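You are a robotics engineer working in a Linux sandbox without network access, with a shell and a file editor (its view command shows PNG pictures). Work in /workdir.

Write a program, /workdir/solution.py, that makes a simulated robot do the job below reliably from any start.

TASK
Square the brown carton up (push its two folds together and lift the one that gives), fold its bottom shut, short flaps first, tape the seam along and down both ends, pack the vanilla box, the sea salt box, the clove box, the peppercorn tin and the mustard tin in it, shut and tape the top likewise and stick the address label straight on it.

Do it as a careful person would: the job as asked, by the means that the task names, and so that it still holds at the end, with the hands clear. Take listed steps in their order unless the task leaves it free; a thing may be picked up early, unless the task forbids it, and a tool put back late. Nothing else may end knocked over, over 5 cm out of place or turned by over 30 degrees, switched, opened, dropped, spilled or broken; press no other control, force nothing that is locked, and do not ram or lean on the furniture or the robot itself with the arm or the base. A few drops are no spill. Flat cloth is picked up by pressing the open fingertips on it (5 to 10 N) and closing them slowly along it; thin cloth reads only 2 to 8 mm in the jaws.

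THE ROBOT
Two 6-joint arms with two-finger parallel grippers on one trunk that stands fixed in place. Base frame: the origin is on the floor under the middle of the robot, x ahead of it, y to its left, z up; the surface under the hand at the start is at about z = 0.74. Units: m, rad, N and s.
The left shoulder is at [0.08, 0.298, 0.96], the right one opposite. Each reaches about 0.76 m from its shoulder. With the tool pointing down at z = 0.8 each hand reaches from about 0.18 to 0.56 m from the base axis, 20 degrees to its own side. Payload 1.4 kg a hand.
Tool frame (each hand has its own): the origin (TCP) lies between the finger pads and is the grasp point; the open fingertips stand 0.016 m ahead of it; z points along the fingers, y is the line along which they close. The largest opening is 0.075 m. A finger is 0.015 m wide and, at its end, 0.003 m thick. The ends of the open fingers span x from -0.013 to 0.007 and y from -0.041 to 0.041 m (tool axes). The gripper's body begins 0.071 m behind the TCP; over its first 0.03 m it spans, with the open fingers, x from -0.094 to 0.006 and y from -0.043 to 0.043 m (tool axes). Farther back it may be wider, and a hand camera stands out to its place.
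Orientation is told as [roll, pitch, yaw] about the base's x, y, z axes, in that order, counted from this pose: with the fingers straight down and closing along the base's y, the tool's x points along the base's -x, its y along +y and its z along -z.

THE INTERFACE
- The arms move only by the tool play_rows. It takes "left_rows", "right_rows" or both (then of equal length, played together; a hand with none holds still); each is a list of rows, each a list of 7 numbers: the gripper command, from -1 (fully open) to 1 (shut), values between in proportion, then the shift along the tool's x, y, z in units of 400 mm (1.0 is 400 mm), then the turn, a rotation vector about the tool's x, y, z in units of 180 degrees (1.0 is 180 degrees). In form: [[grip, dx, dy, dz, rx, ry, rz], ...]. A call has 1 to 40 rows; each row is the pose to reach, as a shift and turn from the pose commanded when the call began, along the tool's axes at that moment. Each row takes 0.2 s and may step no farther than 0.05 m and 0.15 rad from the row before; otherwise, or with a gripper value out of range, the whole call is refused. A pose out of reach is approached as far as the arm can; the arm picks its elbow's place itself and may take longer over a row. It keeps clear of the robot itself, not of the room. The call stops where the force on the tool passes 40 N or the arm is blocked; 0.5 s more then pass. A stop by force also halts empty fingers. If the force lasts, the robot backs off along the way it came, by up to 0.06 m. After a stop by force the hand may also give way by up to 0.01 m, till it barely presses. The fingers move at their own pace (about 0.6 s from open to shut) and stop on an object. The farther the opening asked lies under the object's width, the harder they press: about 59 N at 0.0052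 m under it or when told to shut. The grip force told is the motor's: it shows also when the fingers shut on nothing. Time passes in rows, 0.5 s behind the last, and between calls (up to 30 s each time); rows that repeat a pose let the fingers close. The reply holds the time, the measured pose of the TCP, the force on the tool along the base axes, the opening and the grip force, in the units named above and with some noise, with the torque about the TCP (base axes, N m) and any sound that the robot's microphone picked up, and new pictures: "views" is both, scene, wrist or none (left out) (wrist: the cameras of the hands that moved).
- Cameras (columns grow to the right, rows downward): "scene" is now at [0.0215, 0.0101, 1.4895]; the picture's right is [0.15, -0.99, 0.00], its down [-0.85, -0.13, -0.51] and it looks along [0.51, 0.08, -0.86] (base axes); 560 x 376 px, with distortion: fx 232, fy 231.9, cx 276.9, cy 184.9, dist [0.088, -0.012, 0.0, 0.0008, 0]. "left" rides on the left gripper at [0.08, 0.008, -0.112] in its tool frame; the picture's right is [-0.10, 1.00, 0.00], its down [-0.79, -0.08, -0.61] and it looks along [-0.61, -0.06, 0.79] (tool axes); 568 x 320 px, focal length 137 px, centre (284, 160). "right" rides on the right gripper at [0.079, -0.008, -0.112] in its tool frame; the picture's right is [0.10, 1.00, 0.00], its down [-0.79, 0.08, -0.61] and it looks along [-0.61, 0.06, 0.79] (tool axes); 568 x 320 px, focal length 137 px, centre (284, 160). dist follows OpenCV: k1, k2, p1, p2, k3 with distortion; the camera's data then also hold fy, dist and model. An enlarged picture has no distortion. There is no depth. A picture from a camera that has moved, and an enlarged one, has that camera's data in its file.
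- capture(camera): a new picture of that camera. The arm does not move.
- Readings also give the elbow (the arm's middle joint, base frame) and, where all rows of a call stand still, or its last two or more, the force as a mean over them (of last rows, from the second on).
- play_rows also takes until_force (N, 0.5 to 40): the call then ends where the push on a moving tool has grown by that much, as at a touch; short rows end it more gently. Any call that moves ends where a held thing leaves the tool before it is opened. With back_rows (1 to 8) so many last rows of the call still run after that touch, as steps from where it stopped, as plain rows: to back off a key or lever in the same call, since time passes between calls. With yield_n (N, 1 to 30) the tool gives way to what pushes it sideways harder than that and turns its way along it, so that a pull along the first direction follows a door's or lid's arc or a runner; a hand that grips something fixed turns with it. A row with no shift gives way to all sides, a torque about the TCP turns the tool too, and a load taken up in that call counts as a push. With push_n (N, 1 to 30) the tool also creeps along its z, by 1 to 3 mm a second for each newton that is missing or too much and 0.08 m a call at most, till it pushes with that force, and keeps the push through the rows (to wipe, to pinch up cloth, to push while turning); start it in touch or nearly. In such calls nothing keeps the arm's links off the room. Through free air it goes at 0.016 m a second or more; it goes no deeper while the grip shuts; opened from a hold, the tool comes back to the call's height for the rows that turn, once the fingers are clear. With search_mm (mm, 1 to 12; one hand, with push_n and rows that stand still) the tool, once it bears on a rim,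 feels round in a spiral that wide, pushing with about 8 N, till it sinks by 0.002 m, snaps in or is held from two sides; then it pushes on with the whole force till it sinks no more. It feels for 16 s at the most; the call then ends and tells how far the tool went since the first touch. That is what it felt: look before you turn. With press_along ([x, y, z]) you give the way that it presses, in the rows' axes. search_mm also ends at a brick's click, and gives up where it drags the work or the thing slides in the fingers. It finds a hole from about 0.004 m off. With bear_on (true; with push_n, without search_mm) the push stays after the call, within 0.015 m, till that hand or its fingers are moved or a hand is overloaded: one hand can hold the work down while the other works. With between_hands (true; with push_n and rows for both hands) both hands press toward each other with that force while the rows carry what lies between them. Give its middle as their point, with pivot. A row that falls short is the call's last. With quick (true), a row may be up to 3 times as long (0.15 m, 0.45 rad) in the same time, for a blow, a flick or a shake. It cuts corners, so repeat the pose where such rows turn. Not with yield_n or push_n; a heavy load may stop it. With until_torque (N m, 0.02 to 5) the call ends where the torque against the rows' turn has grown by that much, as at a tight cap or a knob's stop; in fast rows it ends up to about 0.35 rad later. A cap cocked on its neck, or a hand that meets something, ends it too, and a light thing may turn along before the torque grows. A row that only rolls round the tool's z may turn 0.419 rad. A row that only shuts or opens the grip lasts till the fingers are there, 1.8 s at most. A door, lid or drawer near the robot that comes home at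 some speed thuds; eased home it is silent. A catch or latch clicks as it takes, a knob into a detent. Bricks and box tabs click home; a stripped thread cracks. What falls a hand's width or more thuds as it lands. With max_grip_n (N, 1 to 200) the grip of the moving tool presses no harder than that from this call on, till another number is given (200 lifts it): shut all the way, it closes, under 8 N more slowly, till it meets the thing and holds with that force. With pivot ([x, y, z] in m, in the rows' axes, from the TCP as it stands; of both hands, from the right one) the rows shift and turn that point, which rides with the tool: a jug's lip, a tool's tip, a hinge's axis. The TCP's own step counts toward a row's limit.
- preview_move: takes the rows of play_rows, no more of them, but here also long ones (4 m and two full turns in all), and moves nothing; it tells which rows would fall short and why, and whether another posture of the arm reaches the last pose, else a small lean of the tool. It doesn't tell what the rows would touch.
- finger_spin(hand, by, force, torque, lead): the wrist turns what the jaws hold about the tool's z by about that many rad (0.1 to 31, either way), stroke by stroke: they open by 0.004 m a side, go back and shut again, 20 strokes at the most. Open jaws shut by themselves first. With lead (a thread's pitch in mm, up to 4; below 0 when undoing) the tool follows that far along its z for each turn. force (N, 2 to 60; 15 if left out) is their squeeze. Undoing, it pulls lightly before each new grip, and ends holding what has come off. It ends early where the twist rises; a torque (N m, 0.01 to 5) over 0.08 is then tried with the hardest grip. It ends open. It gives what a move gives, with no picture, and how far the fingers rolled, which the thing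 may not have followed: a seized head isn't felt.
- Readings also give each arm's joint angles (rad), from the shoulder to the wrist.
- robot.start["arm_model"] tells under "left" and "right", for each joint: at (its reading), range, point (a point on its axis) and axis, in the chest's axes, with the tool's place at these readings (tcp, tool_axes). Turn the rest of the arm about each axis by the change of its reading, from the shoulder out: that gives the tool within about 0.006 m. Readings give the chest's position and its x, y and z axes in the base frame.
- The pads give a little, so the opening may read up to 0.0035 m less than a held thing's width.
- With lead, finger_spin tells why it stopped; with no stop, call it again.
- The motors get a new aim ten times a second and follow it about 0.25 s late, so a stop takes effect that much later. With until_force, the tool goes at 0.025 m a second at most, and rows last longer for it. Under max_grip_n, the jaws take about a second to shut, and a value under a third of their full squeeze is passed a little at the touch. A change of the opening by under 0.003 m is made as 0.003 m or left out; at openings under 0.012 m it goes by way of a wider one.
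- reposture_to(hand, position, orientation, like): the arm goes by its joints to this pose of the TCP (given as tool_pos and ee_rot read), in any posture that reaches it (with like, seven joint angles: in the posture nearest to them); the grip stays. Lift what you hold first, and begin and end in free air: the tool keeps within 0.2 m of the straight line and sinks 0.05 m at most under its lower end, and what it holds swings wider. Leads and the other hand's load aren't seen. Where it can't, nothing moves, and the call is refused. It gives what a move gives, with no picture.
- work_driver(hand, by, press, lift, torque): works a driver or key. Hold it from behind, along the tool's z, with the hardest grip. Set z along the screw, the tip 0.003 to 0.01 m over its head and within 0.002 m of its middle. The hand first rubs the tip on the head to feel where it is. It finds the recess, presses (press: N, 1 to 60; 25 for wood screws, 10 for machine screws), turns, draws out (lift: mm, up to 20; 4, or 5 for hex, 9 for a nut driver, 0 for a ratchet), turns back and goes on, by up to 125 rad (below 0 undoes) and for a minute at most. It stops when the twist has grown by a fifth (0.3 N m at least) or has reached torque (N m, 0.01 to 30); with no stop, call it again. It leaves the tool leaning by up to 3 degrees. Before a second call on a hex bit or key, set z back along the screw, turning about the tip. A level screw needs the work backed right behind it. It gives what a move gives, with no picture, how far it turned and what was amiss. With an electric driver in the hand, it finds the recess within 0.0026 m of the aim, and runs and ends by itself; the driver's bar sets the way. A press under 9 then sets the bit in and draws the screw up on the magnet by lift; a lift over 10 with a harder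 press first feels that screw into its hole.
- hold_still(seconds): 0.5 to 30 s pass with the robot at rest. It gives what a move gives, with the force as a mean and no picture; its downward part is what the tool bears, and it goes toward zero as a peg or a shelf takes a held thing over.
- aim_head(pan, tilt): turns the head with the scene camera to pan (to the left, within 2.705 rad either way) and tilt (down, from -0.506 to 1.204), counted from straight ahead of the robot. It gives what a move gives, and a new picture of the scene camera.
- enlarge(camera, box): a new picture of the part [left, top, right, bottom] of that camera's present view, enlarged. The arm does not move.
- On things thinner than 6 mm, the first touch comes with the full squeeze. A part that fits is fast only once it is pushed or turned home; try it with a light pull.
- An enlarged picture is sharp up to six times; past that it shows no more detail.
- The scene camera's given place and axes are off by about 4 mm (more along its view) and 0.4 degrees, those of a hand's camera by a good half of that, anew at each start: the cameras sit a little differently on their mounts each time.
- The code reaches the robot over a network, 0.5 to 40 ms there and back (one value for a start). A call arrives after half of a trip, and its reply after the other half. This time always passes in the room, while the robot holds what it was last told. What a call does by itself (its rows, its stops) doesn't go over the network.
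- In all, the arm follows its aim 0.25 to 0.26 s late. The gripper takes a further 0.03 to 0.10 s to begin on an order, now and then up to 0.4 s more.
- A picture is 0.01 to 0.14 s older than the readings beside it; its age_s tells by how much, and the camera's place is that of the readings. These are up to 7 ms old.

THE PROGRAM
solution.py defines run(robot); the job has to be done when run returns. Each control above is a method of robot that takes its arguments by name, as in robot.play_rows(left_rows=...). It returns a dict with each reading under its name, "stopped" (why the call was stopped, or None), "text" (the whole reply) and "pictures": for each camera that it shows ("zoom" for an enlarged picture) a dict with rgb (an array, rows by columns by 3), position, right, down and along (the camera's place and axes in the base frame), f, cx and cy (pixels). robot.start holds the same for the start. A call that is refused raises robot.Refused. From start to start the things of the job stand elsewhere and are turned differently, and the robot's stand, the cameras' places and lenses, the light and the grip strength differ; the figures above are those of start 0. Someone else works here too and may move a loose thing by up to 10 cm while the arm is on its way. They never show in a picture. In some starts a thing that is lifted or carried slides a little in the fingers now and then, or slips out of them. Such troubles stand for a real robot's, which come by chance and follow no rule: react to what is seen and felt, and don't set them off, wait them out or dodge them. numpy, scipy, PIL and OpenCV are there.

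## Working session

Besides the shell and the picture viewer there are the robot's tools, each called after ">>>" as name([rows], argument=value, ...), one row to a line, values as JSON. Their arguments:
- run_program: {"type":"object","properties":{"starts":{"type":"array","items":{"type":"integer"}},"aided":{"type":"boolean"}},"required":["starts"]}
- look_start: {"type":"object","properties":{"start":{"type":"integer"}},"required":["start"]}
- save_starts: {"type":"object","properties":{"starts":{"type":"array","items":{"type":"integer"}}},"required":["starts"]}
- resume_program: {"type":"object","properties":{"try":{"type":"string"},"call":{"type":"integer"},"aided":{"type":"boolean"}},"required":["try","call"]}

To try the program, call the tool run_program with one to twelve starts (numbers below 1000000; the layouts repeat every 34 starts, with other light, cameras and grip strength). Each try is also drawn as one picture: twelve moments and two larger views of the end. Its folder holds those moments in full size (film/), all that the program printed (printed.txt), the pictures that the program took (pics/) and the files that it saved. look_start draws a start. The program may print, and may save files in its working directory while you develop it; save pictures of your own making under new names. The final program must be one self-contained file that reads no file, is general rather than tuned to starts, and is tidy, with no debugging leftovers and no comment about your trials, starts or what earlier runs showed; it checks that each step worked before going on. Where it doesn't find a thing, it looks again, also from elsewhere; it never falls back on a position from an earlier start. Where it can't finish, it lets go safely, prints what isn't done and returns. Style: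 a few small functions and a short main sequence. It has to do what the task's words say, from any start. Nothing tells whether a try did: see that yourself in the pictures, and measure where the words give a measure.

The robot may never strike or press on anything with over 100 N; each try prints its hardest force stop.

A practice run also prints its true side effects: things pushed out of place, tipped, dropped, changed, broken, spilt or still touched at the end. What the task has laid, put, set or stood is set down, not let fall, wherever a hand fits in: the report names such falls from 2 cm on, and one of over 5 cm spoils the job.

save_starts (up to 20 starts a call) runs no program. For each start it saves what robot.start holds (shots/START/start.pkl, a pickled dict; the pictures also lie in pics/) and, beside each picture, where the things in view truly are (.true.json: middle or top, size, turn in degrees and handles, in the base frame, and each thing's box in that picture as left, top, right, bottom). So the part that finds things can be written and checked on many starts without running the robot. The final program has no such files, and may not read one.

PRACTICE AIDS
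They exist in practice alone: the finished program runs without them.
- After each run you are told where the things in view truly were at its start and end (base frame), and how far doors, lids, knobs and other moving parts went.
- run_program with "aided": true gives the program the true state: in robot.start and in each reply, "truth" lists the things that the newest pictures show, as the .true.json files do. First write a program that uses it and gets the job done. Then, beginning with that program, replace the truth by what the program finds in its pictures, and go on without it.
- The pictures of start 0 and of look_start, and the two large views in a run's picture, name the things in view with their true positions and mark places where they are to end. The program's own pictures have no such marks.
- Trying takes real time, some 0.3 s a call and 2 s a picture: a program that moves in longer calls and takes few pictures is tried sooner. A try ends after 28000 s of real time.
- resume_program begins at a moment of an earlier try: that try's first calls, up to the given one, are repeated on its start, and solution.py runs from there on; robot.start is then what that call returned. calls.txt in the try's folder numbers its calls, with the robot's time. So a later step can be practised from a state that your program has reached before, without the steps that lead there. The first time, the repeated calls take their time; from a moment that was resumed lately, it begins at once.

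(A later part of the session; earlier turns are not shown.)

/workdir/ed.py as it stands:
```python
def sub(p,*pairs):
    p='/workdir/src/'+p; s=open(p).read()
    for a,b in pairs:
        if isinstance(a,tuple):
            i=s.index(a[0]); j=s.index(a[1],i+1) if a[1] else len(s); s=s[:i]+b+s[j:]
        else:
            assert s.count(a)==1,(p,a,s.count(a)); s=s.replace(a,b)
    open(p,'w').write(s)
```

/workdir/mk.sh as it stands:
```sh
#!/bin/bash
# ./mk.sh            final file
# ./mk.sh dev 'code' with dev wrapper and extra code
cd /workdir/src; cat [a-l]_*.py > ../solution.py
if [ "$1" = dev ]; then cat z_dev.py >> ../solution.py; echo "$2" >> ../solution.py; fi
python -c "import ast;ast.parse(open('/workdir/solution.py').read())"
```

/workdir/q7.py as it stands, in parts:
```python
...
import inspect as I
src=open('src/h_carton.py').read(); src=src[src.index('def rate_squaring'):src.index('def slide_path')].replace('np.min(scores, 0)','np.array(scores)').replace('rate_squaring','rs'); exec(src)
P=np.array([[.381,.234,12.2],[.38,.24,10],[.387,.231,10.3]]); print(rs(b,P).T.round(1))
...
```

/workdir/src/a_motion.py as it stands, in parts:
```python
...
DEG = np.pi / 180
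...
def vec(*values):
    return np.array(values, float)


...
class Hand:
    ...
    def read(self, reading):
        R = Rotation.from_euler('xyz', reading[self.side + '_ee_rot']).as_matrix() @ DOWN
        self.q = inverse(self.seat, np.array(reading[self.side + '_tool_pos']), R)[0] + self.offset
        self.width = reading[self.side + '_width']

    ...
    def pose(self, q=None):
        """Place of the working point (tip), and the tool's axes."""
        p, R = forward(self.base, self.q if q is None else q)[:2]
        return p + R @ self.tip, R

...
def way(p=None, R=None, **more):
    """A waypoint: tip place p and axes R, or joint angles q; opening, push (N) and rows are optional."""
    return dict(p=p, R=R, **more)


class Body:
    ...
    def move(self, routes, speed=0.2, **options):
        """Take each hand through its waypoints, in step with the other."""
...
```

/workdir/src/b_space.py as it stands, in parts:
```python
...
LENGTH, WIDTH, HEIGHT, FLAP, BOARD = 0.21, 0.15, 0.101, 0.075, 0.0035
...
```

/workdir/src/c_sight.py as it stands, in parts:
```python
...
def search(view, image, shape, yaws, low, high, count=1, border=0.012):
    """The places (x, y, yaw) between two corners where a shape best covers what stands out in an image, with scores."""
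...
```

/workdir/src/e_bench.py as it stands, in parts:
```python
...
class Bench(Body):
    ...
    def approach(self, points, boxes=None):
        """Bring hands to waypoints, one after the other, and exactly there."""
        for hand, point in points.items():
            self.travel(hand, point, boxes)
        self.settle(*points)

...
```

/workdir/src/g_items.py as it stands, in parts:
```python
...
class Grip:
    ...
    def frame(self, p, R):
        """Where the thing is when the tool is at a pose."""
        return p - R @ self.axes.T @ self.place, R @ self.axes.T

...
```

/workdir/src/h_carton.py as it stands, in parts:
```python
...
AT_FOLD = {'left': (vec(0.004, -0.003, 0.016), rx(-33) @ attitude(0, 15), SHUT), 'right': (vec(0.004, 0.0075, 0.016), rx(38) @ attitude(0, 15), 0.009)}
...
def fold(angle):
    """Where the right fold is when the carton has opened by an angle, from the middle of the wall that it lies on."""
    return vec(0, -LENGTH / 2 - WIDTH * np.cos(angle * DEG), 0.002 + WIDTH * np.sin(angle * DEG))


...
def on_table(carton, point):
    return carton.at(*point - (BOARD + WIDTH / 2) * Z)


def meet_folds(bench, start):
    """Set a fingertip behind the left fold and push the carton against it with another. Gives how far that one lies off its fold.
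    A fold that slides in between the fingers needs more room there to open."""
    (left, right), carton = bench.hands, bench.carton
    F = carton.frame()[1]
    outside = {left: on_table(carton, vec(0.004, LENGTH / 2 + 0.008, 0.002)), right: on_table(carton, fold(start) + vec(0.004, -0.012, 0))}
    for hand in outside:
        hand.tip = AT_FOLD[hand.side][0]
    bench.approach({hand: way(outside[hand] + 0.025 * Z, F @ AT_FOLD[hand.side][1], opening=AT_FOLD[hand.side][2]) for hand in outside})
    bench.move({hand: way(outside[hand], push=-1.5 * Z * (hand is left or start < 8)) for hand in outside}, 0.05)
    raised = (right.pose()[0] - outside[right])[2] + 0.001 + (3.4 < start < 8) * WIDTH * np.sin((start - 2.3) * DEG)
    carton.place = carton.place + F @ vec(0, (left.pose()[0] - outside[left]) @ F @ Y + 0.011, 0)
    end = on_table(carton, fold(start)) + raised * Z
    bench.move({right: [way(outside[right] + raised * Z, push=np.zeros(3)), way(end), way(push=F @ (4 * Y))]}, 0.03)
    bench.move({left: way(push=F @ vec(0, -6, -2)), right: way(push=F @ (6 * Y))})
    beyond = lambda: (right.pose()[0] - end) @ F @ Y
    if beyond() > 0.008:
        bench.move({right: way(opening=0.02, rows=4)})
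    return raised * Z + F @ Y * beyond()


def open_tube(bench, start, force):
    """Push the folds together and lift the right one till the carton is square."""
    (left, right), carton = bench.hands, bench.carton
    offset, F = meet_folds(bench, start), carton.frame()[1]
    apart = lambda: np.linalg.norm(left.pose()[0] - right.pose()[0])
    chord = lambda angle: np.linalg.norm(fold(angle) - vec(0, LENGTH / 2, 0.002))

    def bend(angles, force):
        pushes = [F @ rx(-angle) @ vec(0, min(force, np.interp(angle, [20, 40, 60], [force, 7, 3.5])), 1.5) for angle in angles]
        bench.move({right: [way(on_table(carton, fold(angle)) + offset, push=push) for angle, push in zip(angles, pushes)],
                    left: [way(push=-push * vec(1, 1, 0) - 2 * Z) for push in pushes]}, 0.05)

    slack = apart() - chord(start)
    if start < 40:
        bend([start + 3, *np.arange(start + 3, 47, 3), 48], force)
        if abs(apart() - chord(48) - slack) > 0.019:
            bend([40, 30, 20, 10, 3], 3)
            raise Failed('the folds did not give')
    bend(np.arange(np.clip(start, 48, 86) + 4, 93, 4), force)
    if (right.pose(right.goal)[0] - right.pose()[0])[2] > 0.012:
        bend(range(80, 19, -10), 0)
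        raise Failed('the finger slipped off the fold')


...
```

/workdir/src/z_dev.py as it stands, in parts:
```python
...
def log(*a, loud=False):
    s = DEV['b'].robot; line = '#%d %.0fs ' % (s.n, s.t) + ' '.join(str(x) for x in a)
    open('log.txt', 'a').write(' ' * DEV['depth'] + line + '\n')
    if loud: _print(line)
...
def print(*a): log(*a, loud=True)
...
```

```bash
cd /workdir; cat sq2.py; python3 sq2.py '06[789]*' | cut -c1-220; ls runs | tail -3; cat src/z_dev.py
```

```text
import sys,re,glob,numpy as np
np.set_printoptions(precision=0,suppress=True,linewidth=200)
W,Lg=.15,.21
import vis
W,Lg=vis.WIDTH,vis.LENGTH
chord=lambda a: np.linalg.norm(vis.fold(a)-vis.vec(0,Lg/2,.002))
for f in sorted(sum([glob.glob('runs/%s'%a) for a in sys.argv[1:]],[])):
    L=open(f+'/log.txt').read().split('\n'); M={int(l.split()[0][1:]):l for l in open(f+'/moves.txt')}
    for i,l in enumerate(L):
        m=re.search(r'#(\d+) \d+s open_tube ([\d.]+) (\d+)',l)
        if not m: continue
        a=int(m[1]); e=next(x for x in L[i+1:] if 'end open_tube' in x); z=int(re.search(r'#(\d+)',e)[1]); bad='FAILED' in L[L.index(e,i)-1]
        out=[]
        for n in range(a+3,z+1):
            if n not in M: continue
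            t=re.findall(r'TRUE\[([^\]]*)\] y([-\d.]+) \S+ tilt(\d+) sh([\d.]+)',M[n])
            if not t: continue
            P=[np.array([float(x) for x in re.findall(h+r'\[([^\]]*)\]',M[n])[0].split()]) for h in 'LR']
            out.append((np.linalg.norm(P[0]-P[1]),P[1][2]-.74,180-float(t[0][3]),int(t[0][2]),t[0][0]))
        if len(out)<3: continue
        o3=out[-3]; slack=o3[0]-chord(float(m[2]))
        print(f[5:],m[2],m[3],'BAD' if bad else 'ok ','y',o3[4].split()[1],'z0 %.0f slack %.0f'%(o3[1]*1e3,slack*1e3),' | '.join('miss %.0f z %.0f ang %.0f t%d'%(1e3*(o[0]-slack-chord(a)),o[1]*1e3,o[2],o[3]) for o,a in zip(out[-2:],(44,92))))
067_start140 2.51983535355717 18 ok  y 0.119 z0 8 slack -12 miss 9 z 90 ang 35 t0 | miss 8 z 152 ang 92 t1
067_start149 2.7944764166147706 18 ok  y 0.034 z0 14 slack -25 miss 7 z 94 ang 34 t0 | miss 4 z 159 ang 95 t1
067_start154 2.560758939488551 18 BAD y 0.249 z0 14 slack -5 miss 14 z 87 ang 31 t0 | miss 108 z 17 ang 4 t0
067_start154 3.7411242184040816 22 ok  y 0.256 z0 13 slack -8 miss -7 z 89 ang 44 t0 | miss -3 z 130 ang 50 t24
067_start154 161.90872453994749 25 ok  y 0.387 z0 67 slack -16 miss -261 z 79 ang 2 t13 | miss -42 z 130 ang 2 t12
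067_start155 3.121967851617569 18 BAD y 0.209 z0 9 slack -7 miss 13 z 83 ang 32 t0 | miss 107 z 12 ang 4 t0
067_start155 4.105334540122499 22 ok  y 0.215 z0 9 slack -8 miss 9 z 88 ang 37 t0 | miss 5 z 124 ang 57 t18
067_start157 2.5171632502042485 18 BAD y 0.145 z0 9 slack -7 miss 24 z 86 ang 4 t11 | miss 108 z 14 ang 4 t0
067_start157 2.4223259575018687 22 ok  y 0.158 z0 9 slack -7 miss 10 z 92 ang 36 t0 | miss 7 z 153 ang 94 t0
067_start159 2.839223195518116 18 ok  y -0.024 z0 8 slack -6 miss 7 z 100 ang 40 t0 | miss 4 z 154 ang 95 t1
067_start160 2.6951740230165626 18 ok  y 0.061 z0 8 slack -10 miss 6 z 97 ang 38 t0 | miss 4 z 153 ang 95 t1
067_start165 2.8657299956168742 18 ok  y 0.038 z0 7 slack -5 miss 6 z 97 ang 39 t0 | miss -0 z 153 ang 96 t1
067_start166 2.647651070317721 18 ok  y 0.006 z0 9 slack -6 miss 4 z 106 ang 43 t0 | miss 3 z 153 ang 95 t1
067_start167 2.9810224180278055 18 ok  y 0.168 z0 9 slack -6 miss 10 z 90 ang 35 t0 | miss 6 z 153 ang 93 t0
067_start169 3.167248645492009 18 ok  y 0.164 z0 10 slack -8 miss 10 z 90 ang 34 t0 | miss 4 z 154 ang 94 t0
068_start146 2.922906951803469 18 BAD y 0.258 z0 17 slack -17 miss 21 z 73 ang 17 t3 | miss 107 z 16 ang 2 t0
068_start146 2.898433082304365 22 ok  y 0.269 z0 14 slack -10 miss 10 z 96 ang 37 t0 | miss 9 z 155 ang 94 t1
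068_start149 2.705544130039641 18 ok  y 0.032 z0 10 slack -11 miss -1 z 108 ang 44 t0 | miss -0 z 152 ang 94 t1
068_start170 2.2455286150273253 18 ok  y 0.188 z0 7 slack -8 miss 5 z 102 ang 41 t0 | miss 11 z 152 ang 91 t1
068_start171 2.4833175748200347 18 ok  y 0.203 z0 14 slack -9 miss 7 z 107 ang 41 t0 | miss 6 z 158 ang 95 t1
068_start175 3.277291390624953 18 ok  y 0.198 z0 11 slack -6 miss 7 z 101 ang 39 t0 | miss 5 z 156 ang 94 t1
068_start179 2.6614815069515316 18 ok  y 0.176 z0 11 slack -6 miss 5 z 104 ang 41 t0 | miss 3 z 156 ang 96 t1
068_start184 2.5108907273909438 18 ok  y -0.012 z0 9 slack -5 miss -0 z 111 ang 46 t0 | miss 4 z 152 ang 94 t1
068_start188 2.367912528493747 18 BAD y 0.267 z0 12 slack -21 miss 22 z 70 ang 11 t5 | miss 107 z 11 ang 2 t0
068_start188 2.191805981267777 22 BAD y 0.252 z0 22 slack -52 miss -31 z 103 ang 2 t0 | miss 82 z 27 ang 2 t0
068_start188 2.178602824043054 25 BAD y 0.274 z0 13 slack -22 miss 21 z 73 ang 12 t6 | miss 107 z 12 ang 2 t0
068_start188 2.1284149702939033 18 BAD y 0.281 z0 14 slack -22 miss -50 z 103 ang 2 t0 | miss 62 z 24 ang 2 t0
068_start188 2.1721632293689765 22 BAD y 0.257 z0 11 slack -21 miss 21 z 74 ang 15 t5 | miss 107 z 12 ang 2 t0
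068_start189 3.4402742142600573 18 ok  y 0.19 z0 7 slack -7 miss 4 z 103 ang 42 t0 | miss 7 z 152 ang 93 t1
068_start192 3.2215233330983324 18 ok  y 0.121 z0 6 slack -6 miss 1 z 100 ang 41 t0 | miss -3 z 152 ang 96 t1
068_start193 2.872311248435466 18 ok  y -0.025 z0 11 slack -7 miss 1 z 111 ang 45 t0 | miss 8 z 155 ang 94 t1
068_start199 2.974627023256062 18 ok  y 0.03 z0 7 slack -6 miss 2 z 106 ang 44 t0 | miss 2 z 153 ang 95 t1
069_start188 2.2320911383384896 18 BAD y 0.245 z0 23 slack -52 miss -31 z 104 ang 2 t0 | miss 80 z 26 ang 2 t0
068_start193
068_start199
069_start188


# ---------------------------------------------------------------- dev only
import pickle, os, sys, json, time, glob, traceback
np.set_printoptions(precision=3, suppress=True, linewidth=250)
V = vec
SIDES = ('front', 'left', 'back', 'right')
class Spy:
    def __init__(s, robot):
        s._r = robot; s.start = robot.start; s.Refused = robot.Refused; s.n = 0; s.truth = {}; s.fresh = set(); s.t = 0; s.eat(robot.start)
    def eat(s, r):
        if r.get('truth') is not None:
            s.truth.update({t['name']: t for t in r['truth']}); s.fresh = {t['name'] for t in r['truth']}
        if 'clock' in r: s.t = r['clock']; s.last = r
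    def __getattr__(s, name):
        f = getattr(s._r, name)
        def g(**kw):
            r = f(**kw); s.n += 1; s.eat(r); text = r.get('text', '')
            open('replies.txt', 'a').write('#%d %s %s\n' % (s.n, name, text[:1800].replace('\n', ' | ')))
            if r.get('stopped'): log('STOP', r['stopped'][:150], loud=True)
            for l in text.split('\n'):
                if 'out of reach' in l: log('REACH', l[:120], loud=True)
                if l.startswith('heard'): log(l[:100], loud=('rip' not in l and 'snap' not in l))
            return r
        return g
DEV = dict(b=None, depth=0, cpu=time.process_time())
def log(*a, loud=False):
    s = DEV['b'].robot; line = '#%d %.0fs ' % (s.n, s.t) + ' '.join(str(x) for x in a)
    open('log.txt', 'a').write(' ' * DEV['depth'] + line + '\n')
    if loud: _print(line)
_print = print
def print(*a): log(*a, loud=True)
def true_carton(spy):
    g = lambda n: spy.truth.get(n) if n in spy.fresh else None
    c = lambda n: g('brown carton ' + n)
    lw = next((f(c(n)['now']) for n, f in (('left wall', float), ('right wall', float), ('back wall', lambda a: 180 - a)) if c(n)), 90.)
    low, high = ([c('%s %s flap' % (s, e))['now'] if c('%s %s flap' % (s, e)) else np.nan for s in SIDES] for e in ('bottom', 'top'))
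    P = carton_panels(np.zeros(3), np.eye(3), 180 - lw, np.nan_to_num(low), np.nan_to_num(high)); A, B = [], []
    for i, s in enumerate(SIDES):
        for k, t in enumerate((c(s + ' wall') if i else g('brown carton'), c(s + ' bottom flap'), c(s + ' top flap'))):
            if t: A.append(P[3*i + k][:3]); B.append(t['centre'])
    if len(A) < 3: return None
    A, B = np.array(A), np.array(B); R = Rotation.align_vectors(B - B.mean(0), A - A.mean(0))[0].as_matrix()
    return B.mean(0) - R @ A.mean(0), R, lw, np.array(low), np.array(high)
def tr(b):
    c = true_carton(b.robot)
    if c is None: return ''
    f = lambda a: ','.join('?' if np.isnan(x) else '%.0f' % x for x in a); k = np.abs(c[1][2]).argmax()
    return 'TRUE%s y%.1f up%s%s tilt%.0f sh%.1f bot %s top %s' % (c[0], wrap(np.degrees(np.arctan2(-c[1][0, 0], c[1][1, 0])) - 30, 180) + 30, '+-'[int(c[1][2, k] < 0)], 'xyz'[k], np.degrees(np.arccos(min(1, abs(c[1][2, k])))), 180 - c[2], f(c[3]), f(c[4]))
def true_place(b, thing):
    T = b.robot.truth
    if thing is b.carton:
        c = true_carton(b.robot)
        return None if c is None else V(*c[0][:2], np.degrees(np.arctan2(-c[1][0, 0], c[1][1, 0])))
    t = T.get({'tape gun': 'red tape gun', 'leaflet': 'none'}.get(thing.name, thing.name))
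    return t and V(*t['centre'][:2], t.get('yaw', 0) + 90 * (thing is b.label))
def err(b, thing):
    t = true_place(b, thing)
    if t is None or thing.place is None: return '%s %s' % (thing.name[:4], thing.place)
    d = thing.place - t
    return '%s(%.0f,%.0f,%.0f)' % (thing.name[:4], 1e3 * d[0], 1e3 * d[1], 0 if getattr(thing, 'round', 0) else wrap(d[2], 180))
def pack_view(v):
    d = dict(vars(v)); d['rgb'] = cv2.imencode('.png', np.clip(d['rgb'] * 200 + .5, 0, 255).astype('u1'))[1]; d['free'] = cv2.imencode('.png', d['free'].astype('u1'))[1]; return d
def unpack_view(d):
    v = object.__new__(View); vars(v).update(d); v.rgb = cv2.imdecode(d['rgb'], -1).astype('f4') / 200; v.free = cv2.imdecode(d['free'], -1).astype('f4'); return v
def freeze(b):
    things = (b.leaflet, b.gun, b.label, *b.items)
    held = {h.side: ('grip', g.thing.name, g.side, g.axes, g.place) if isinstance(g, Grip) else ('taping',) if g is TAPING else ('gun', g) for h, g in b.held.items()}
    own = {k: v for k, v in vars(b).items() if k not in ('robot', 'left', 'right', 'hands', 'carton', 'items', 'gun', 'label', 'leaflet', 'eyes', 'scene', 'packed', 'held')}
    return pickle.dumps(dict(hands=[vars(h) for h in b.hands], carton={k: v for k, v in vars(b.carton).items() if not callable(v)}, places=[t.place for t in things],
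        packed=[t.name for t in b.packed], own=own, held=held, truth=b.robot.truth, fresh=b.robot.fresh, n=b.robot.n))
def thaw(robot, folder, call, cls=None):
    s = pickle.loads([x for x in records(folder, 'states') if x[0] == call][-1][2]) if not isinstance(call, bytes) else pickle.loads(call)
    fixed = next(records(folder, 'fixed')); b = object.__new__(cls or Bench); vars(b).update(s['own'])
    if 'casts' not in vars(b): b.casts = dict.fromkeys(('scene', 'left', 'right'), b.cast)
    b.robot = robot; robot.n, robot.truth, robot.fresh = s['n'], s['truth'], s['fresh']
    b.left, b.right = b.hands = object.__new__(Hand), object.__new__(Hand)
    for h, d in zip(b.hands, s['hands']): vars(h).update(d)
    b.carton, b.items, b.gun, b.label, b.leaflet = Carton(), items(), tape_gun(), label_on_feeder(), leaflet(); vars(b.carton).update(s['carton'])
    for t, p in zip((b.leaflet, b.gun, b.label, *b.items), s['places']): t.place = p
    by = {t.name: t for t in b.items}; b.packed = [by[n] for n in s['packed']]; b.held = {}
    for side, g in s['held'].items():
        h = getattr(b, side)
        if g[0] == 'grip': x = b.held[h] = Grip(h, by[g[1]], g[2], 0); x.axes, x.place = g[3:]
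        else: b.held[h] = TAPING if g[0] == 'taping' else g[1]
    b.eyes = {k: unpack_view(v) for k, v in fixed['eyes'].items()}; b.scene = unpack_view(fixed['scene']); return b
def keep(name, x): pickle.dump(x, open(name + '.pkl', 'ab'))
def records(folder, name):
    f = open(folder + '/' + name + '.pkl', 'rb')
    while f.peek(1): yield pickle.load(f)
def keep_fixed(b): keep('fixed', dict(eyes={k: pack_view(v) for k, v in b.eyes.items()}, scene=pack_view(b.scene)))
def brief(x): return x.name if isinstance(x, Thing) else x.side if isinstance(x, Hand) else x.thing.name + '/' + x.hand.side if isinstance(x, Grip) else str(x) if isinstance(x, (int, float, bool)) or isinstance(x, np.ndarray) and x.size == 3 else '.'
def hands_text(b): return ' '.join('%s%s e%s w%.0f' % (h.side[0].upper(), h.pose()[0], ((h.pose()[0] - h.pose(h.goal)[0]) * 1e3).round().astype(int), h.width * 1e3) for h in b.hands)
def trace(name):
    f = globals()[name]
    def g(b, *a, **k):
        keep('states', (b.robot.n, name, freeze(b))); log(name, *[brief(x) for x in a]); DEV['depth'] += 1
        try: return f(b, *a, **k)
        except Failed as e: log('FAILED', name, e); raise
        finally: log('end', name, tr(b)); DEV['depth'] -= 1
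    g.__name__ = name; globals()[name] = g
TRACED = '''survey calibrate make_room shift pick lay pack slide lay_out square_up open_tube lift_to_site roll_over spin steer fold_short_flaps spread_short_flaps spread_flaps fold_together fold_in_turn cover_short_flaps tape_carton
fold_long_flaps take_gun lay_gun carry_gun hold_flaps start_strip finish_strip tape_seam take_label fetch_label stick_label shut_flaps let_go prepare square_carton shut_bottom pack_goods shut_top put_gun_back label_carton'''.split()
for _n in TRACED:
    if _n in globals(): trace(_n)
STEPS[:] = [(n, globals()[f.__name__]) for n, f in STEPS]
def spy_on(cls, name, after):
    f = getattr(cls, name)
    def g(b, *a, **k):
        r = f(b, *a, **k); after(b, r, *a, **k); return r
    setattr(cls, name, g)
def _measured(r, view, c0, *a):
    b = DEV['b']; c, met = r[:2]; log('carton', c.place, 'sh%.1f' % c.shear, 'high', c.high.round(), 'met%.2f' % met, err(b, b.carton) if 0 else '', tr(b))
    keep('cartons', (b.robot.n, pack_view(view), {k: v for k, v in vars(c0).items() if not callable(v)}, a, true_carton(b.robot)))
def _view(kind): return lambda b, r, *a, **k: keep('views', (b.robot.n, kind, pack_view(r), freeze(b)))
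def _fit(t, r, view, image, guess): DEV['fit'] = r
def _played(b, r, frames, *a, **k):
    open('moves.txt', 'a').write('#%d %.0fs %d rows %s %s %s\n' % (b.robot.n, b.robot.t, len(frames), hands_text(b), ' '.join('F%s' % np.round(b.robot.last[h.side + '_wrist_force']).astype(int) for h in b.hands), tr(b)))
if 'DRY' not in globals():
    _mc = Bench.measure_carton
    def _mc2(*a):
        r = _mc(*a); _measured(r, *a); return r
    Bench.measure_carton = staticmethod(_mc2)
    spy_on(Bench, 'zoom', _view('zoom')); spy_on(Bench, 'glance', _view('glance')); spy_on(Thing, 'fit', _fit); spy_on(Bench, 'play', _played)
    spy_on(Bench, 'sight', lambda b, r, h, t: log('sight', r, err(b, t), 'met%.2f' % DEV['fit'][1]))
    spy_on(Bench, 'seek', lambda b, r, things, side: log('seek', *[err(b, t) for t in things]))
    _calibrate = calibrate
    def calibrate(b, *a):
        keep_fixed(b); _calibrate(b, *a); log('calibrated', *[err(b, t) for t in b.things(b.leaflet)], *[(h.offset / DEG).round(1) for h in b.hands], loud=LOUD > 1)
    _find_label = find_label
    def find_label(view, end, axes, spread):
        r = _find_label(view, end, axes, spread); t = DEV['b'].robot.truth.get('address label')
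        log('find_label', r and ((r[0] - end) @ axes * 1e3, rotvec(axes.T @ r[1]) / DEG, r[0] + r[1][:, 0] * .047), t and (t['centre'], t.get('yaw'), t.get('tilt'))); return r
    _see_hold = see_hold
    def see_hold(b, *s):
        r = _see_hold(b, *s); p, A = b.held[b.right]; log('see_hold', r, (p - TAPING[0]) * 1e3, rotvec(A @ TAPING[1].T) / DEG); return r
    _in_fingers = in_fingers
    def in_fingers(b, grip):
        g = _in_fingers(b, grip); t = b.robot.truth.get(grip.thing.name)
        mid = lambda g: (lambda p, R: p + R[:, 2] * g.thing.size[2] / 2)(*g.frame(*g.hand.pose()))
        log('in_fingers', g is not grip, 'moved', (mid(g) - mid(grip)) * 1e3, 'true', t and (t['centre'] - mid(grip)) * 1e3); return g
def inspect(b):
    h, c = b.right, b.carton; h.tip = np.zeros(3)
    g = grid((-.15, -.12, -.09), (-.2, -.17), (.04, .07, .1), (45, 60, 75, 90), (35, 45))
    P = np.array([c.at(*x[:2], 0) * V(1, 1, 0) + (TABLE + c.frame()[0][2] - TABLE + x[2]) * Z for x in g]); R = attitude(g[:, 3], g[:, 4])
    s = rate(h, P[:, None], R[:, None], h.opening, b.boxes()) + g[:, 3] / 20 - 20 * g[:, 1] - 5 * g[:, 2]; k = s.argmax()
    try:
        b.travel(h, way(P[k], R[k])); v = b.glance(h); px = v.project(np.array([c.at(x, -.105, z) for x in (-.08, .08) for z in (-.055, .06)]))
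        m = (np.nanmin(px, 0) + np.nanmax(px, 0)) / 2; half = V(568, 320) / 2 * np.clip(((np.nanmax(px, 0) - np.nanmin(px, 0)) / V(568, 320)).max(), 1 / 6, 1); m = np.clip(m, half, V(568, 320) - half)
        r = b.robot.enlarge(camera='right', box=np.concatenate([m - half, m + half]).round().astype(int).tolist())
        cv2.imwrite('far_%d.png' % b.robot.n, np.asarray(r['pictures']['zoom']['rgb'])[..., ::-1]); b.park()
    except Failed as e: log('inspect', e, loud=True)
INSPECT = False
_tape_carton = tape_carton
def tape_carton(b):
    _tape_carton(b)
    if INSPECT: inspect(b)
STEPS[:] = [(n, globals()[f.__name__]) for n, f in STEPS]
LOUD, RESUME, UNTIL, JAM = 1, None, None, False
_fsf = fold_short_flaps
def fold_short_flaps(b, depth, s):
    if JAM and depth < 140 and not DEV.get('forced') and int(abs(b.site[0] + b.slant[1] + b.gun_rest[0]) * 1000 + b.robot.n) % JAM == 0: DEV['forced'] = 1; depth = 25; log('FORCED JAM', loud=True)
    return _fsf(b, depth, s)
_run = run
def run(robot):
    spy = Spy(robot)
    try:
        if RESUME:
            folder, call, then = RESUME(robot); b = DEV['b'] = thaw(spy, glob.glob('/workdir/runs/' + folder + '*')[0], call); keep_fixed(b); then(b); return
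        init = Bench.__init__
        def hook(b, r): DEV['b'] = b; b.robot = r; init(b, r)
        Bench.__init__ = hook
        if UNTIL: STEPS[:] = UNTIL(STEPS)
        _run(spy)
    except Exception:
        _print(traceback.format_exc()[-900:])
    finally:
        keep('states', (spy.n, 'end', freeze(DEV['b']))); log('END cpu %.0f' % (time.process_time() - DEV['cpu']), tr(DEV['b']), loud=True)
```

```bash
cd /workdir; cat > sq3.py <<'E'
import sys,re,glob,numpy as np
for f in sorted(sum([glob.glob('runs/%s'%a) for a in sys.argv[1:]],[])):
    L=open(f+'/log.txt').read().split('\n'); M={int(l.split()[0][1:]):l for l in open(f+'/moves.txt')}
    for i,l in enumerate(L):
        m=re.search(r'#(\d+) \d+s open_tube ([\d.]+) (\d+)',l)
        if not m: continue
        a=int(m[1]); e=next(x for x in L[i+1:] if 'end open_tube' in x); z=int(re.search(r'#(\d+)',e)[1]); bad='FAILED' in L[L.index(e,i)-1]
        ns=[n for n in range(a+1,z+1) if n in M]
        out=[]
        for n in ns[-6:-2]:
            t=re.findall(r'TRUE\[([^\]]*)\] y([-\d.]+)',M[n])
            if not t: continue
            c=np.array([float(x) for x in t[0][0].split()]); yaw=np.radians(float(t[0][1])); Yv=np.array([-np.sin(yaw),np.cos(yaw),0])
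            P=[np.array([float(x) for x in re.findall(h+r'\[([^\]]*)\]',M[n])[0].split()]) for h in 'LR']
            E=[re.findall(h+r'\[[^\]]*\] e\[([^\]]*)\]',M[n])[0].split() for h in 'LR']
            out.append('L%+.0f R%+.0f z%.0f e%s,%s'%(1e3*((P[0]-c)@Yv-.105),1e3*((P[1]-c)@Yv+.255),1e3*(P[1][2]-.74),E[1][1],E[1][2]))
        print(f[5:8],f[14:],'BAD' if bad else 'ok ','c',t[0][0][:12],t[0][1],' | '.join(out))
E
python3 sq3.py '06[789]*'; grep -n "" runs/069_start188/moves.txt | cut -c1-200 | head -20
```

```text
067 140 ok  c 0.474 0.119  -5.9 L+8 R-12 z33 e0,-1 | L+8 R-13 z6 e0,-3 | L-3 R+5 z8 e5,2 | L-7 R+5 z8 e6,2
067 149 ok  c 0.448 0.034  -1.4 L+9 R-10 z33 e0,-1 | L+9 R-9 z7 e1,-2 | L-10 R+4 z12 e11,4 | L-12 R+13 z14 e17,6
067 154 BAD c 0.37  0.249  11.6 L+8 R-12 z33 e1,-1 | L+11 R-13 z11 e-1,2 | L+2 R+6 z14 e2,3 | L-1 R+4 z14 e2,3
067 154 ok  c 0.368 0.256  12.5 L+8 R-11 z36 e2,-1 | L+9 R-11 z11 e2,-1 | L+3 R+7 z13 e2,1 | L-1 R+7 z13 e4,1
067 154 ok  c 0.366 0.387  0.9 L-130 R+145 z71 e4,-2 | L-131 R+143 z74 e2,0 | L-139 R+145 z50 e4,2 | L-139 R+177 z67 e19,16
067 155 BAD c 0.401 0.209  -0.7 L+8 R-12 z34 e0,-1 | L+8 R-14 z6 e-2,-4 | L-2 R+4 z8 e3,1 | L-3 R+4 z9 e3,2
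067 155 ok  c 0.402 0.215  0.1 L+6 R-12 z37 e1,0 | L+6 R-13 z7 e-1,-5 | L-1 R+5 z9 e2,1 | L-3 R+5 z9 e3,1
067 155 BAD c 0.402 0.215  0.1 
067 155 BAD c 0.402 0.215  0.1 
067 155 BAD c 0.402 0.215  0.1 
067 157 BAD c 0.394 0.145  19.4 L+6 R-12 z34 e1,0 | L+7 R-13 z7 e-1,-1 | L+0 R+4 z9 e2,1 | L-2 R+5 z9 e3,1
067 157 ok  c 0.391 0.158  18.7 L+8 R-12 z32 e0,-1 | L+9 R-12 z7 e0,-1 | L-1 R+4 z9 e4,1 | L-2 R+5 z9 e5,1
067 159 ok  c  0.44  -0.02 -2.5 L+9 R-10 z34 e0,0 | L+10 R-11 z7 e-1,-2 | L-0 R+2 z8 e-2,0 | L-3 R+3 z8 e-1,0
067 160 ok  c 0.461 0.061  -2.7 L+5 R-15 z35 e0,1 | L+5 R-15 z7 e-1,-2 | L-8 R-2 z8 e4,0 | L-11 R-1 z8 e5,1
067 165 ok  c 0.41  0.038  -0.5 L+10 R-7 z34 e1,0 | L+12 R-7 z7 e2,-2 | L+4 R+6 z7 e0,-1 | L+2 R+7 z7 e1,-1
067 166 ok  c 0.44  0.006  -0.1 L+7 R-10 z32 e4,-2 | L+10 R-11 z9 e3,0 | L-2 R-0 z9 e0,0 | L-5 R+1 z9 e1,0
067 167 ok  c 0.425 0.168  -1.1 L+4 R-13 z35 e1,0 | L+4 R-15 z8 e-1,-2 | L-5 R-1 z9 e2,0 | L-7 R-1 z9 e2,0
067 169 ok  c 0.418 0.164  0.3 L+10 R-5 z34 e4,-1 | L+10 R-7 z8 e2,-2 | L-0 R+6 z9 e7,0 | L-1 R+7 z10 e7,1
068 146 BAD c 0.41  0.258  0.4 L+9 R-12 z35 e0,0 | L+6 R-14 z8 e-1,-2 | L-1 R+13 z17 e13,8 | L-4 R+14 z17 e14,8
068 146 ok  c 0.412 0.269  1.6 L+8 R-11 z32 e0,-3 | L+8 R-13 z8 e-1,-1 | L-2 R+4 z14 e3,5 | L-5 R+5 z14 e4,5
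068 149 ok  c 0.448 0.032  -2.0 L+9 R-11 z35 e0,1 | L+8 R-10 z7 e0,-2 | L-6 R+3 z9 e5,1 | L-7 R+4 z10 e6,1
068 170 ok  c 0.409 0.188  9.8 L+11 R-11 z34 e-1,1 | L+11 R-10 z6 e-1,-2 | L+2 R+6 z7 e2,0 | L-1 R+7 z7 e3,-1
068 171 ok  c 0.362 0.203  10.3 L+6 R-11 z33 e1,-1 | L+6 R-12 z11 e-1,2 | L-0 R+6 z14 e4,2 | L-2 R+7 z14 e5,2
068 175 ok  c 0.394 0.198  22.7 L+12 R-8 z32 e-1,-3 | L+13 R-9 z9 e-2,-2 | L+5 R+7 z10 e1,1 | L+2 R+8 z11 e2,1
068 179 ok  c 0.376 0.176  12.5 L+12 R-7 z31 e1,-3 | L+12 R-8 z9 e0,0 | L+2 R+6 z11 e1,1 | L+1 R+7 z11 e2,1
068 184 ok  c  0.43  -0.01 -1.2 L+8 R-12 z33 e-1,-1 | L+10 R-12 z7 e-1,-2 | L-1 R+2 z8 e1,0 | L-2 R+3 z9 e2,1
068 188 BAD c 0.413 0.267  0.6 L+7 R-13 z33 e0,0 | L+8 R-15 z3 e-3,-6 | L-1 R+16 z11 e14,8 | L-4 R+17 z12 e14,8
068 188 BAD c 0.411 0.252  4.4 L+7 R-14 z31 e-2,-2 | L+8 R-17 z3 e-4,-5 | L-1 R+19 z17 e17,13 | L-1 R+52 z22 e24,18
068 188 BAD c 0.415 0.274  2.0 L+4 R-13 z32 e0,-1 | L+6 R-17 z2 e-4,-6 | L-2 R+16 z13 e14,10 | L-5 R+17 z13 e15,10
068 188 BAD c 0.415 0.281  3.2 L+5 R-15 z31 e-2,-2 | L+5 R-18 z3 e-5,-5 | L-2 R+15 z12 e13,9 | L-3 R+19 z14 e16,10
068 188 BAD c 0.413 0.257  3.9 L+4 R-12 z31 e0,-1 | L+5 R-15 z3 e-3,-5 | L-1 R+17 z11 e14,8 | L-4 R+17 z11 e14,8
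068 189 ok  c 0.378 0.19   17.7 L+9 R-10 z36 e1,0 | L+10 R-11 z7 e0,-4 | L-1 R+4 z7 e3,-4 | L-3 R+5 z7 e4,-4
068 192 ok  c 0.393 0.121  5.5 L+10 R-10 z33 e0,-2 | L+12 R-10 z5 e-1,-6 | L-0 R+4 z6 e0,0 | L-2 R+4 z6 e1,0
068 193 ok  c  0.44  -0.02 -4.2 L+9 R-10 z33 e0,-2 | L+11 R-9 z9 e1,-1 | L-1 R+3 z11 e2,1 | L-3 R+4 z11 e3,1
068 199 ok  c 0.415 0.03   1.0 L+10 R-9 z33 e1,-2 | L+11 R-10 z6 e-1,-4 | L+2 R+4 z7 e-1,0 | L-1 R+5 z7 e0,0
069 188 BAD c 0.409 0.245  3.1 L+7 R-13 z4 e-1,-4 | L+0 R+17 z14 e14,9 | L-2 R+49 z22 e24,17 | L-2 R+51 z23 e26,18
1:#113 250s 12 rows L[0.406 0.373 0.765] e[-1  1 -2] w0 R[ 0.329 -0.303  1.03 ] e[ 3 -2  5] w0 F[-2 -1  1] F[0 1 2] TRUE[0.413 0.259 0.819] y0.4 up+y tilt0 sh178.0 bot 0,0,0,? top 0,0,0,?
2:#114 253s 12 rows L[0.406 0.373 0.765] e[-1  1 -2] w0 R[ 0.409 -0.009  0.772] e[ 0 -1  0] w10 F[-2 -2  1] F[-1 -1  1] TRUE[0.413 0.259 0.819] y0.5 up+y tilt0 sh178.0 bot 0,0,?,-0 top ?,0,?,-0
3:#115 254s 2 rows L[0.408 0.371 0.767] e[ 1 -1  0] w0 R[ 0.412 -0.007  0.774] e[3 1 1] w10 F[ 2  3 -1] F[-3 -1  0] TRUE[0.413 0.259 0.819] y0.4 up+y tilt0 sh178.0 bot ?,0,?,-0 top 0,0,?,-0
4:#116 256s 3 rows L[0.408 0.371 0.74 ] e[ 0  0 -2] w0 R[ 0.408 -0.009  0.744] e[-1 -1 -4] w10 F[-2 -1  2] F[0 0 2] TRUE[0.413 0.259 0.819] y0.5 up+y tilt0 sh178.0 bot 0,0,?,-0 top ?,0,?,-0
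5:#117 257s 7 rows L[0.407 0.372 0.74 ] e[ 0  0 -2] w0 R[0.407 0.029 0.754] e[ 2 14  9] w10 F[0 0 1] F[-1 -1  1] TRUE[0.413 0.267 0.819] y0.3 up+y tilt0 sh178.0 bot ?,0,0,-0 top ?,0,?,-0
6:#118 258s 3 rows L[0.397 0.348 0.744] e[-11 -23   2] w0 R[0.406 0.039 0.762] e[ 2 24 17] w10 F[2 1 0] F[-1 -2  1] TRUE[0.409 0.245 0.82 ] y3.0 up+y tilt1 sh178.0 bot ?,0,0,-0 top ?,0,?,-0
7:#119 260s 4 rows L[0.397 0.348 0.744] e[-11 -24   2] w0 R[0.407 0.041 0.763] e[ 2 26 18] w20 F[-1  1  1] F[0 0 1] TRUE[0.409 0.245 0.82 ] y3.1 up+y tilt1 sh178.0 bot ?,0,0,-0 top ?,0,?,-0
8:#120 265s 20 rows L[0.387 0.333 0.747] e[-20 -38   5] w0 R[0.395 0.101 0.844] e[-9 11 -7] w20 F[-1 -2  1] F[-4 -3 -2] TRUE[0.409 0.243 0.819] y3.1 up+y tilt0 sh178.0 bot 0,0,0,-0 top ?,0,?,?
9:#121 268s 14 rows L[0.389 0.338 0.746] e[-18 -33   4] w0 R[0.413 0.058 0.766] e[ 8 18 18] w20 F[-1 -2  3] F[2 2 0] TRUE[0.41  0.247 0.819] y2.5 up+y tilt0 sh178.0 bot ?,0,0,-0 top ?,?,0,-0
```

```bash
cd /workdir; cat > /tmp/e.py <<'E'
from ed import sub
s=open('src/h_carton.py').read()
a=s.index('def meet_folds'); b=s.index('def open_tube')
new='''def meet_folds(bench, start):
    """Set a fingertip behind the left fold and push the carton against it with another. Gives how far that one lies off its fold.
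    While the carton is flat, the lower right finger runs on the table, so that the opening sets the height of the upper one."""
    (left, right), carton = bench.hands, bench.carton
    F = carton.frame()[1]
    outside = {left: on_table(carton, vec(0.004, LENGTH / 2 + 0.008, 0.002)), right: on_table(carton, fold(start) + vec(0.004, -0.012, 0))}
    for hand in outside:
        hand.tip = AT_FOLD[hand.side][0]
    bench.approach({hand: way(outside[hand] + 0.025 * Z, F @ AT_FOLD[hand.side][1], opening=AT_FOLD[hand.side][2]) for hand in outside})
    bench.move({left: way(outside[left], push=-2 * Z), right: way(outside[right], push=-3.5 * Z * (start < 8))}, 0.05)
    raised = (right.pose()[0] - outside[right])[2] + (3.55 < start < 8) * WIDTH * np.sin((start - 1.9) * DEG)
    carton.place = carton.place + F @ vec(0, (left.pose()[0] - outside[left]) @ F @ Y + 0.011, 0)
    begin, end, down = outside[right] + raised * Z, on_table(carton, fold(start)) + raised * Z, -1.5 * Z * (start < 3.55)
    beyond = lambda: (right.pose()[0] - end) @ F @ Y
    for opening in (0.009, 0.006):
        bench.move({right: [way(begin, push=down, opening=opening, rows=5), way(end), way(push=F @ (4 * Y) + down)]}, 0.03)
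        if beyond() < 0.009 or start > 8:
            break
    bench.move({left: way(push=F @ vec(0, -6, -2)), right: way(push=F @ (6 * Y) + down)})
    return raised * Z + F @ Y * beyond()


'''
open('src/h_carton.py','w').write(s[:a]+new+s[b:])
E
python3 /tmp/e.py; ./mk.sh dev 'RESUME=lambda r:("068_start188",110,lambda b:(square_up(b,iter([18])),))'
```

```text
(no output)
```

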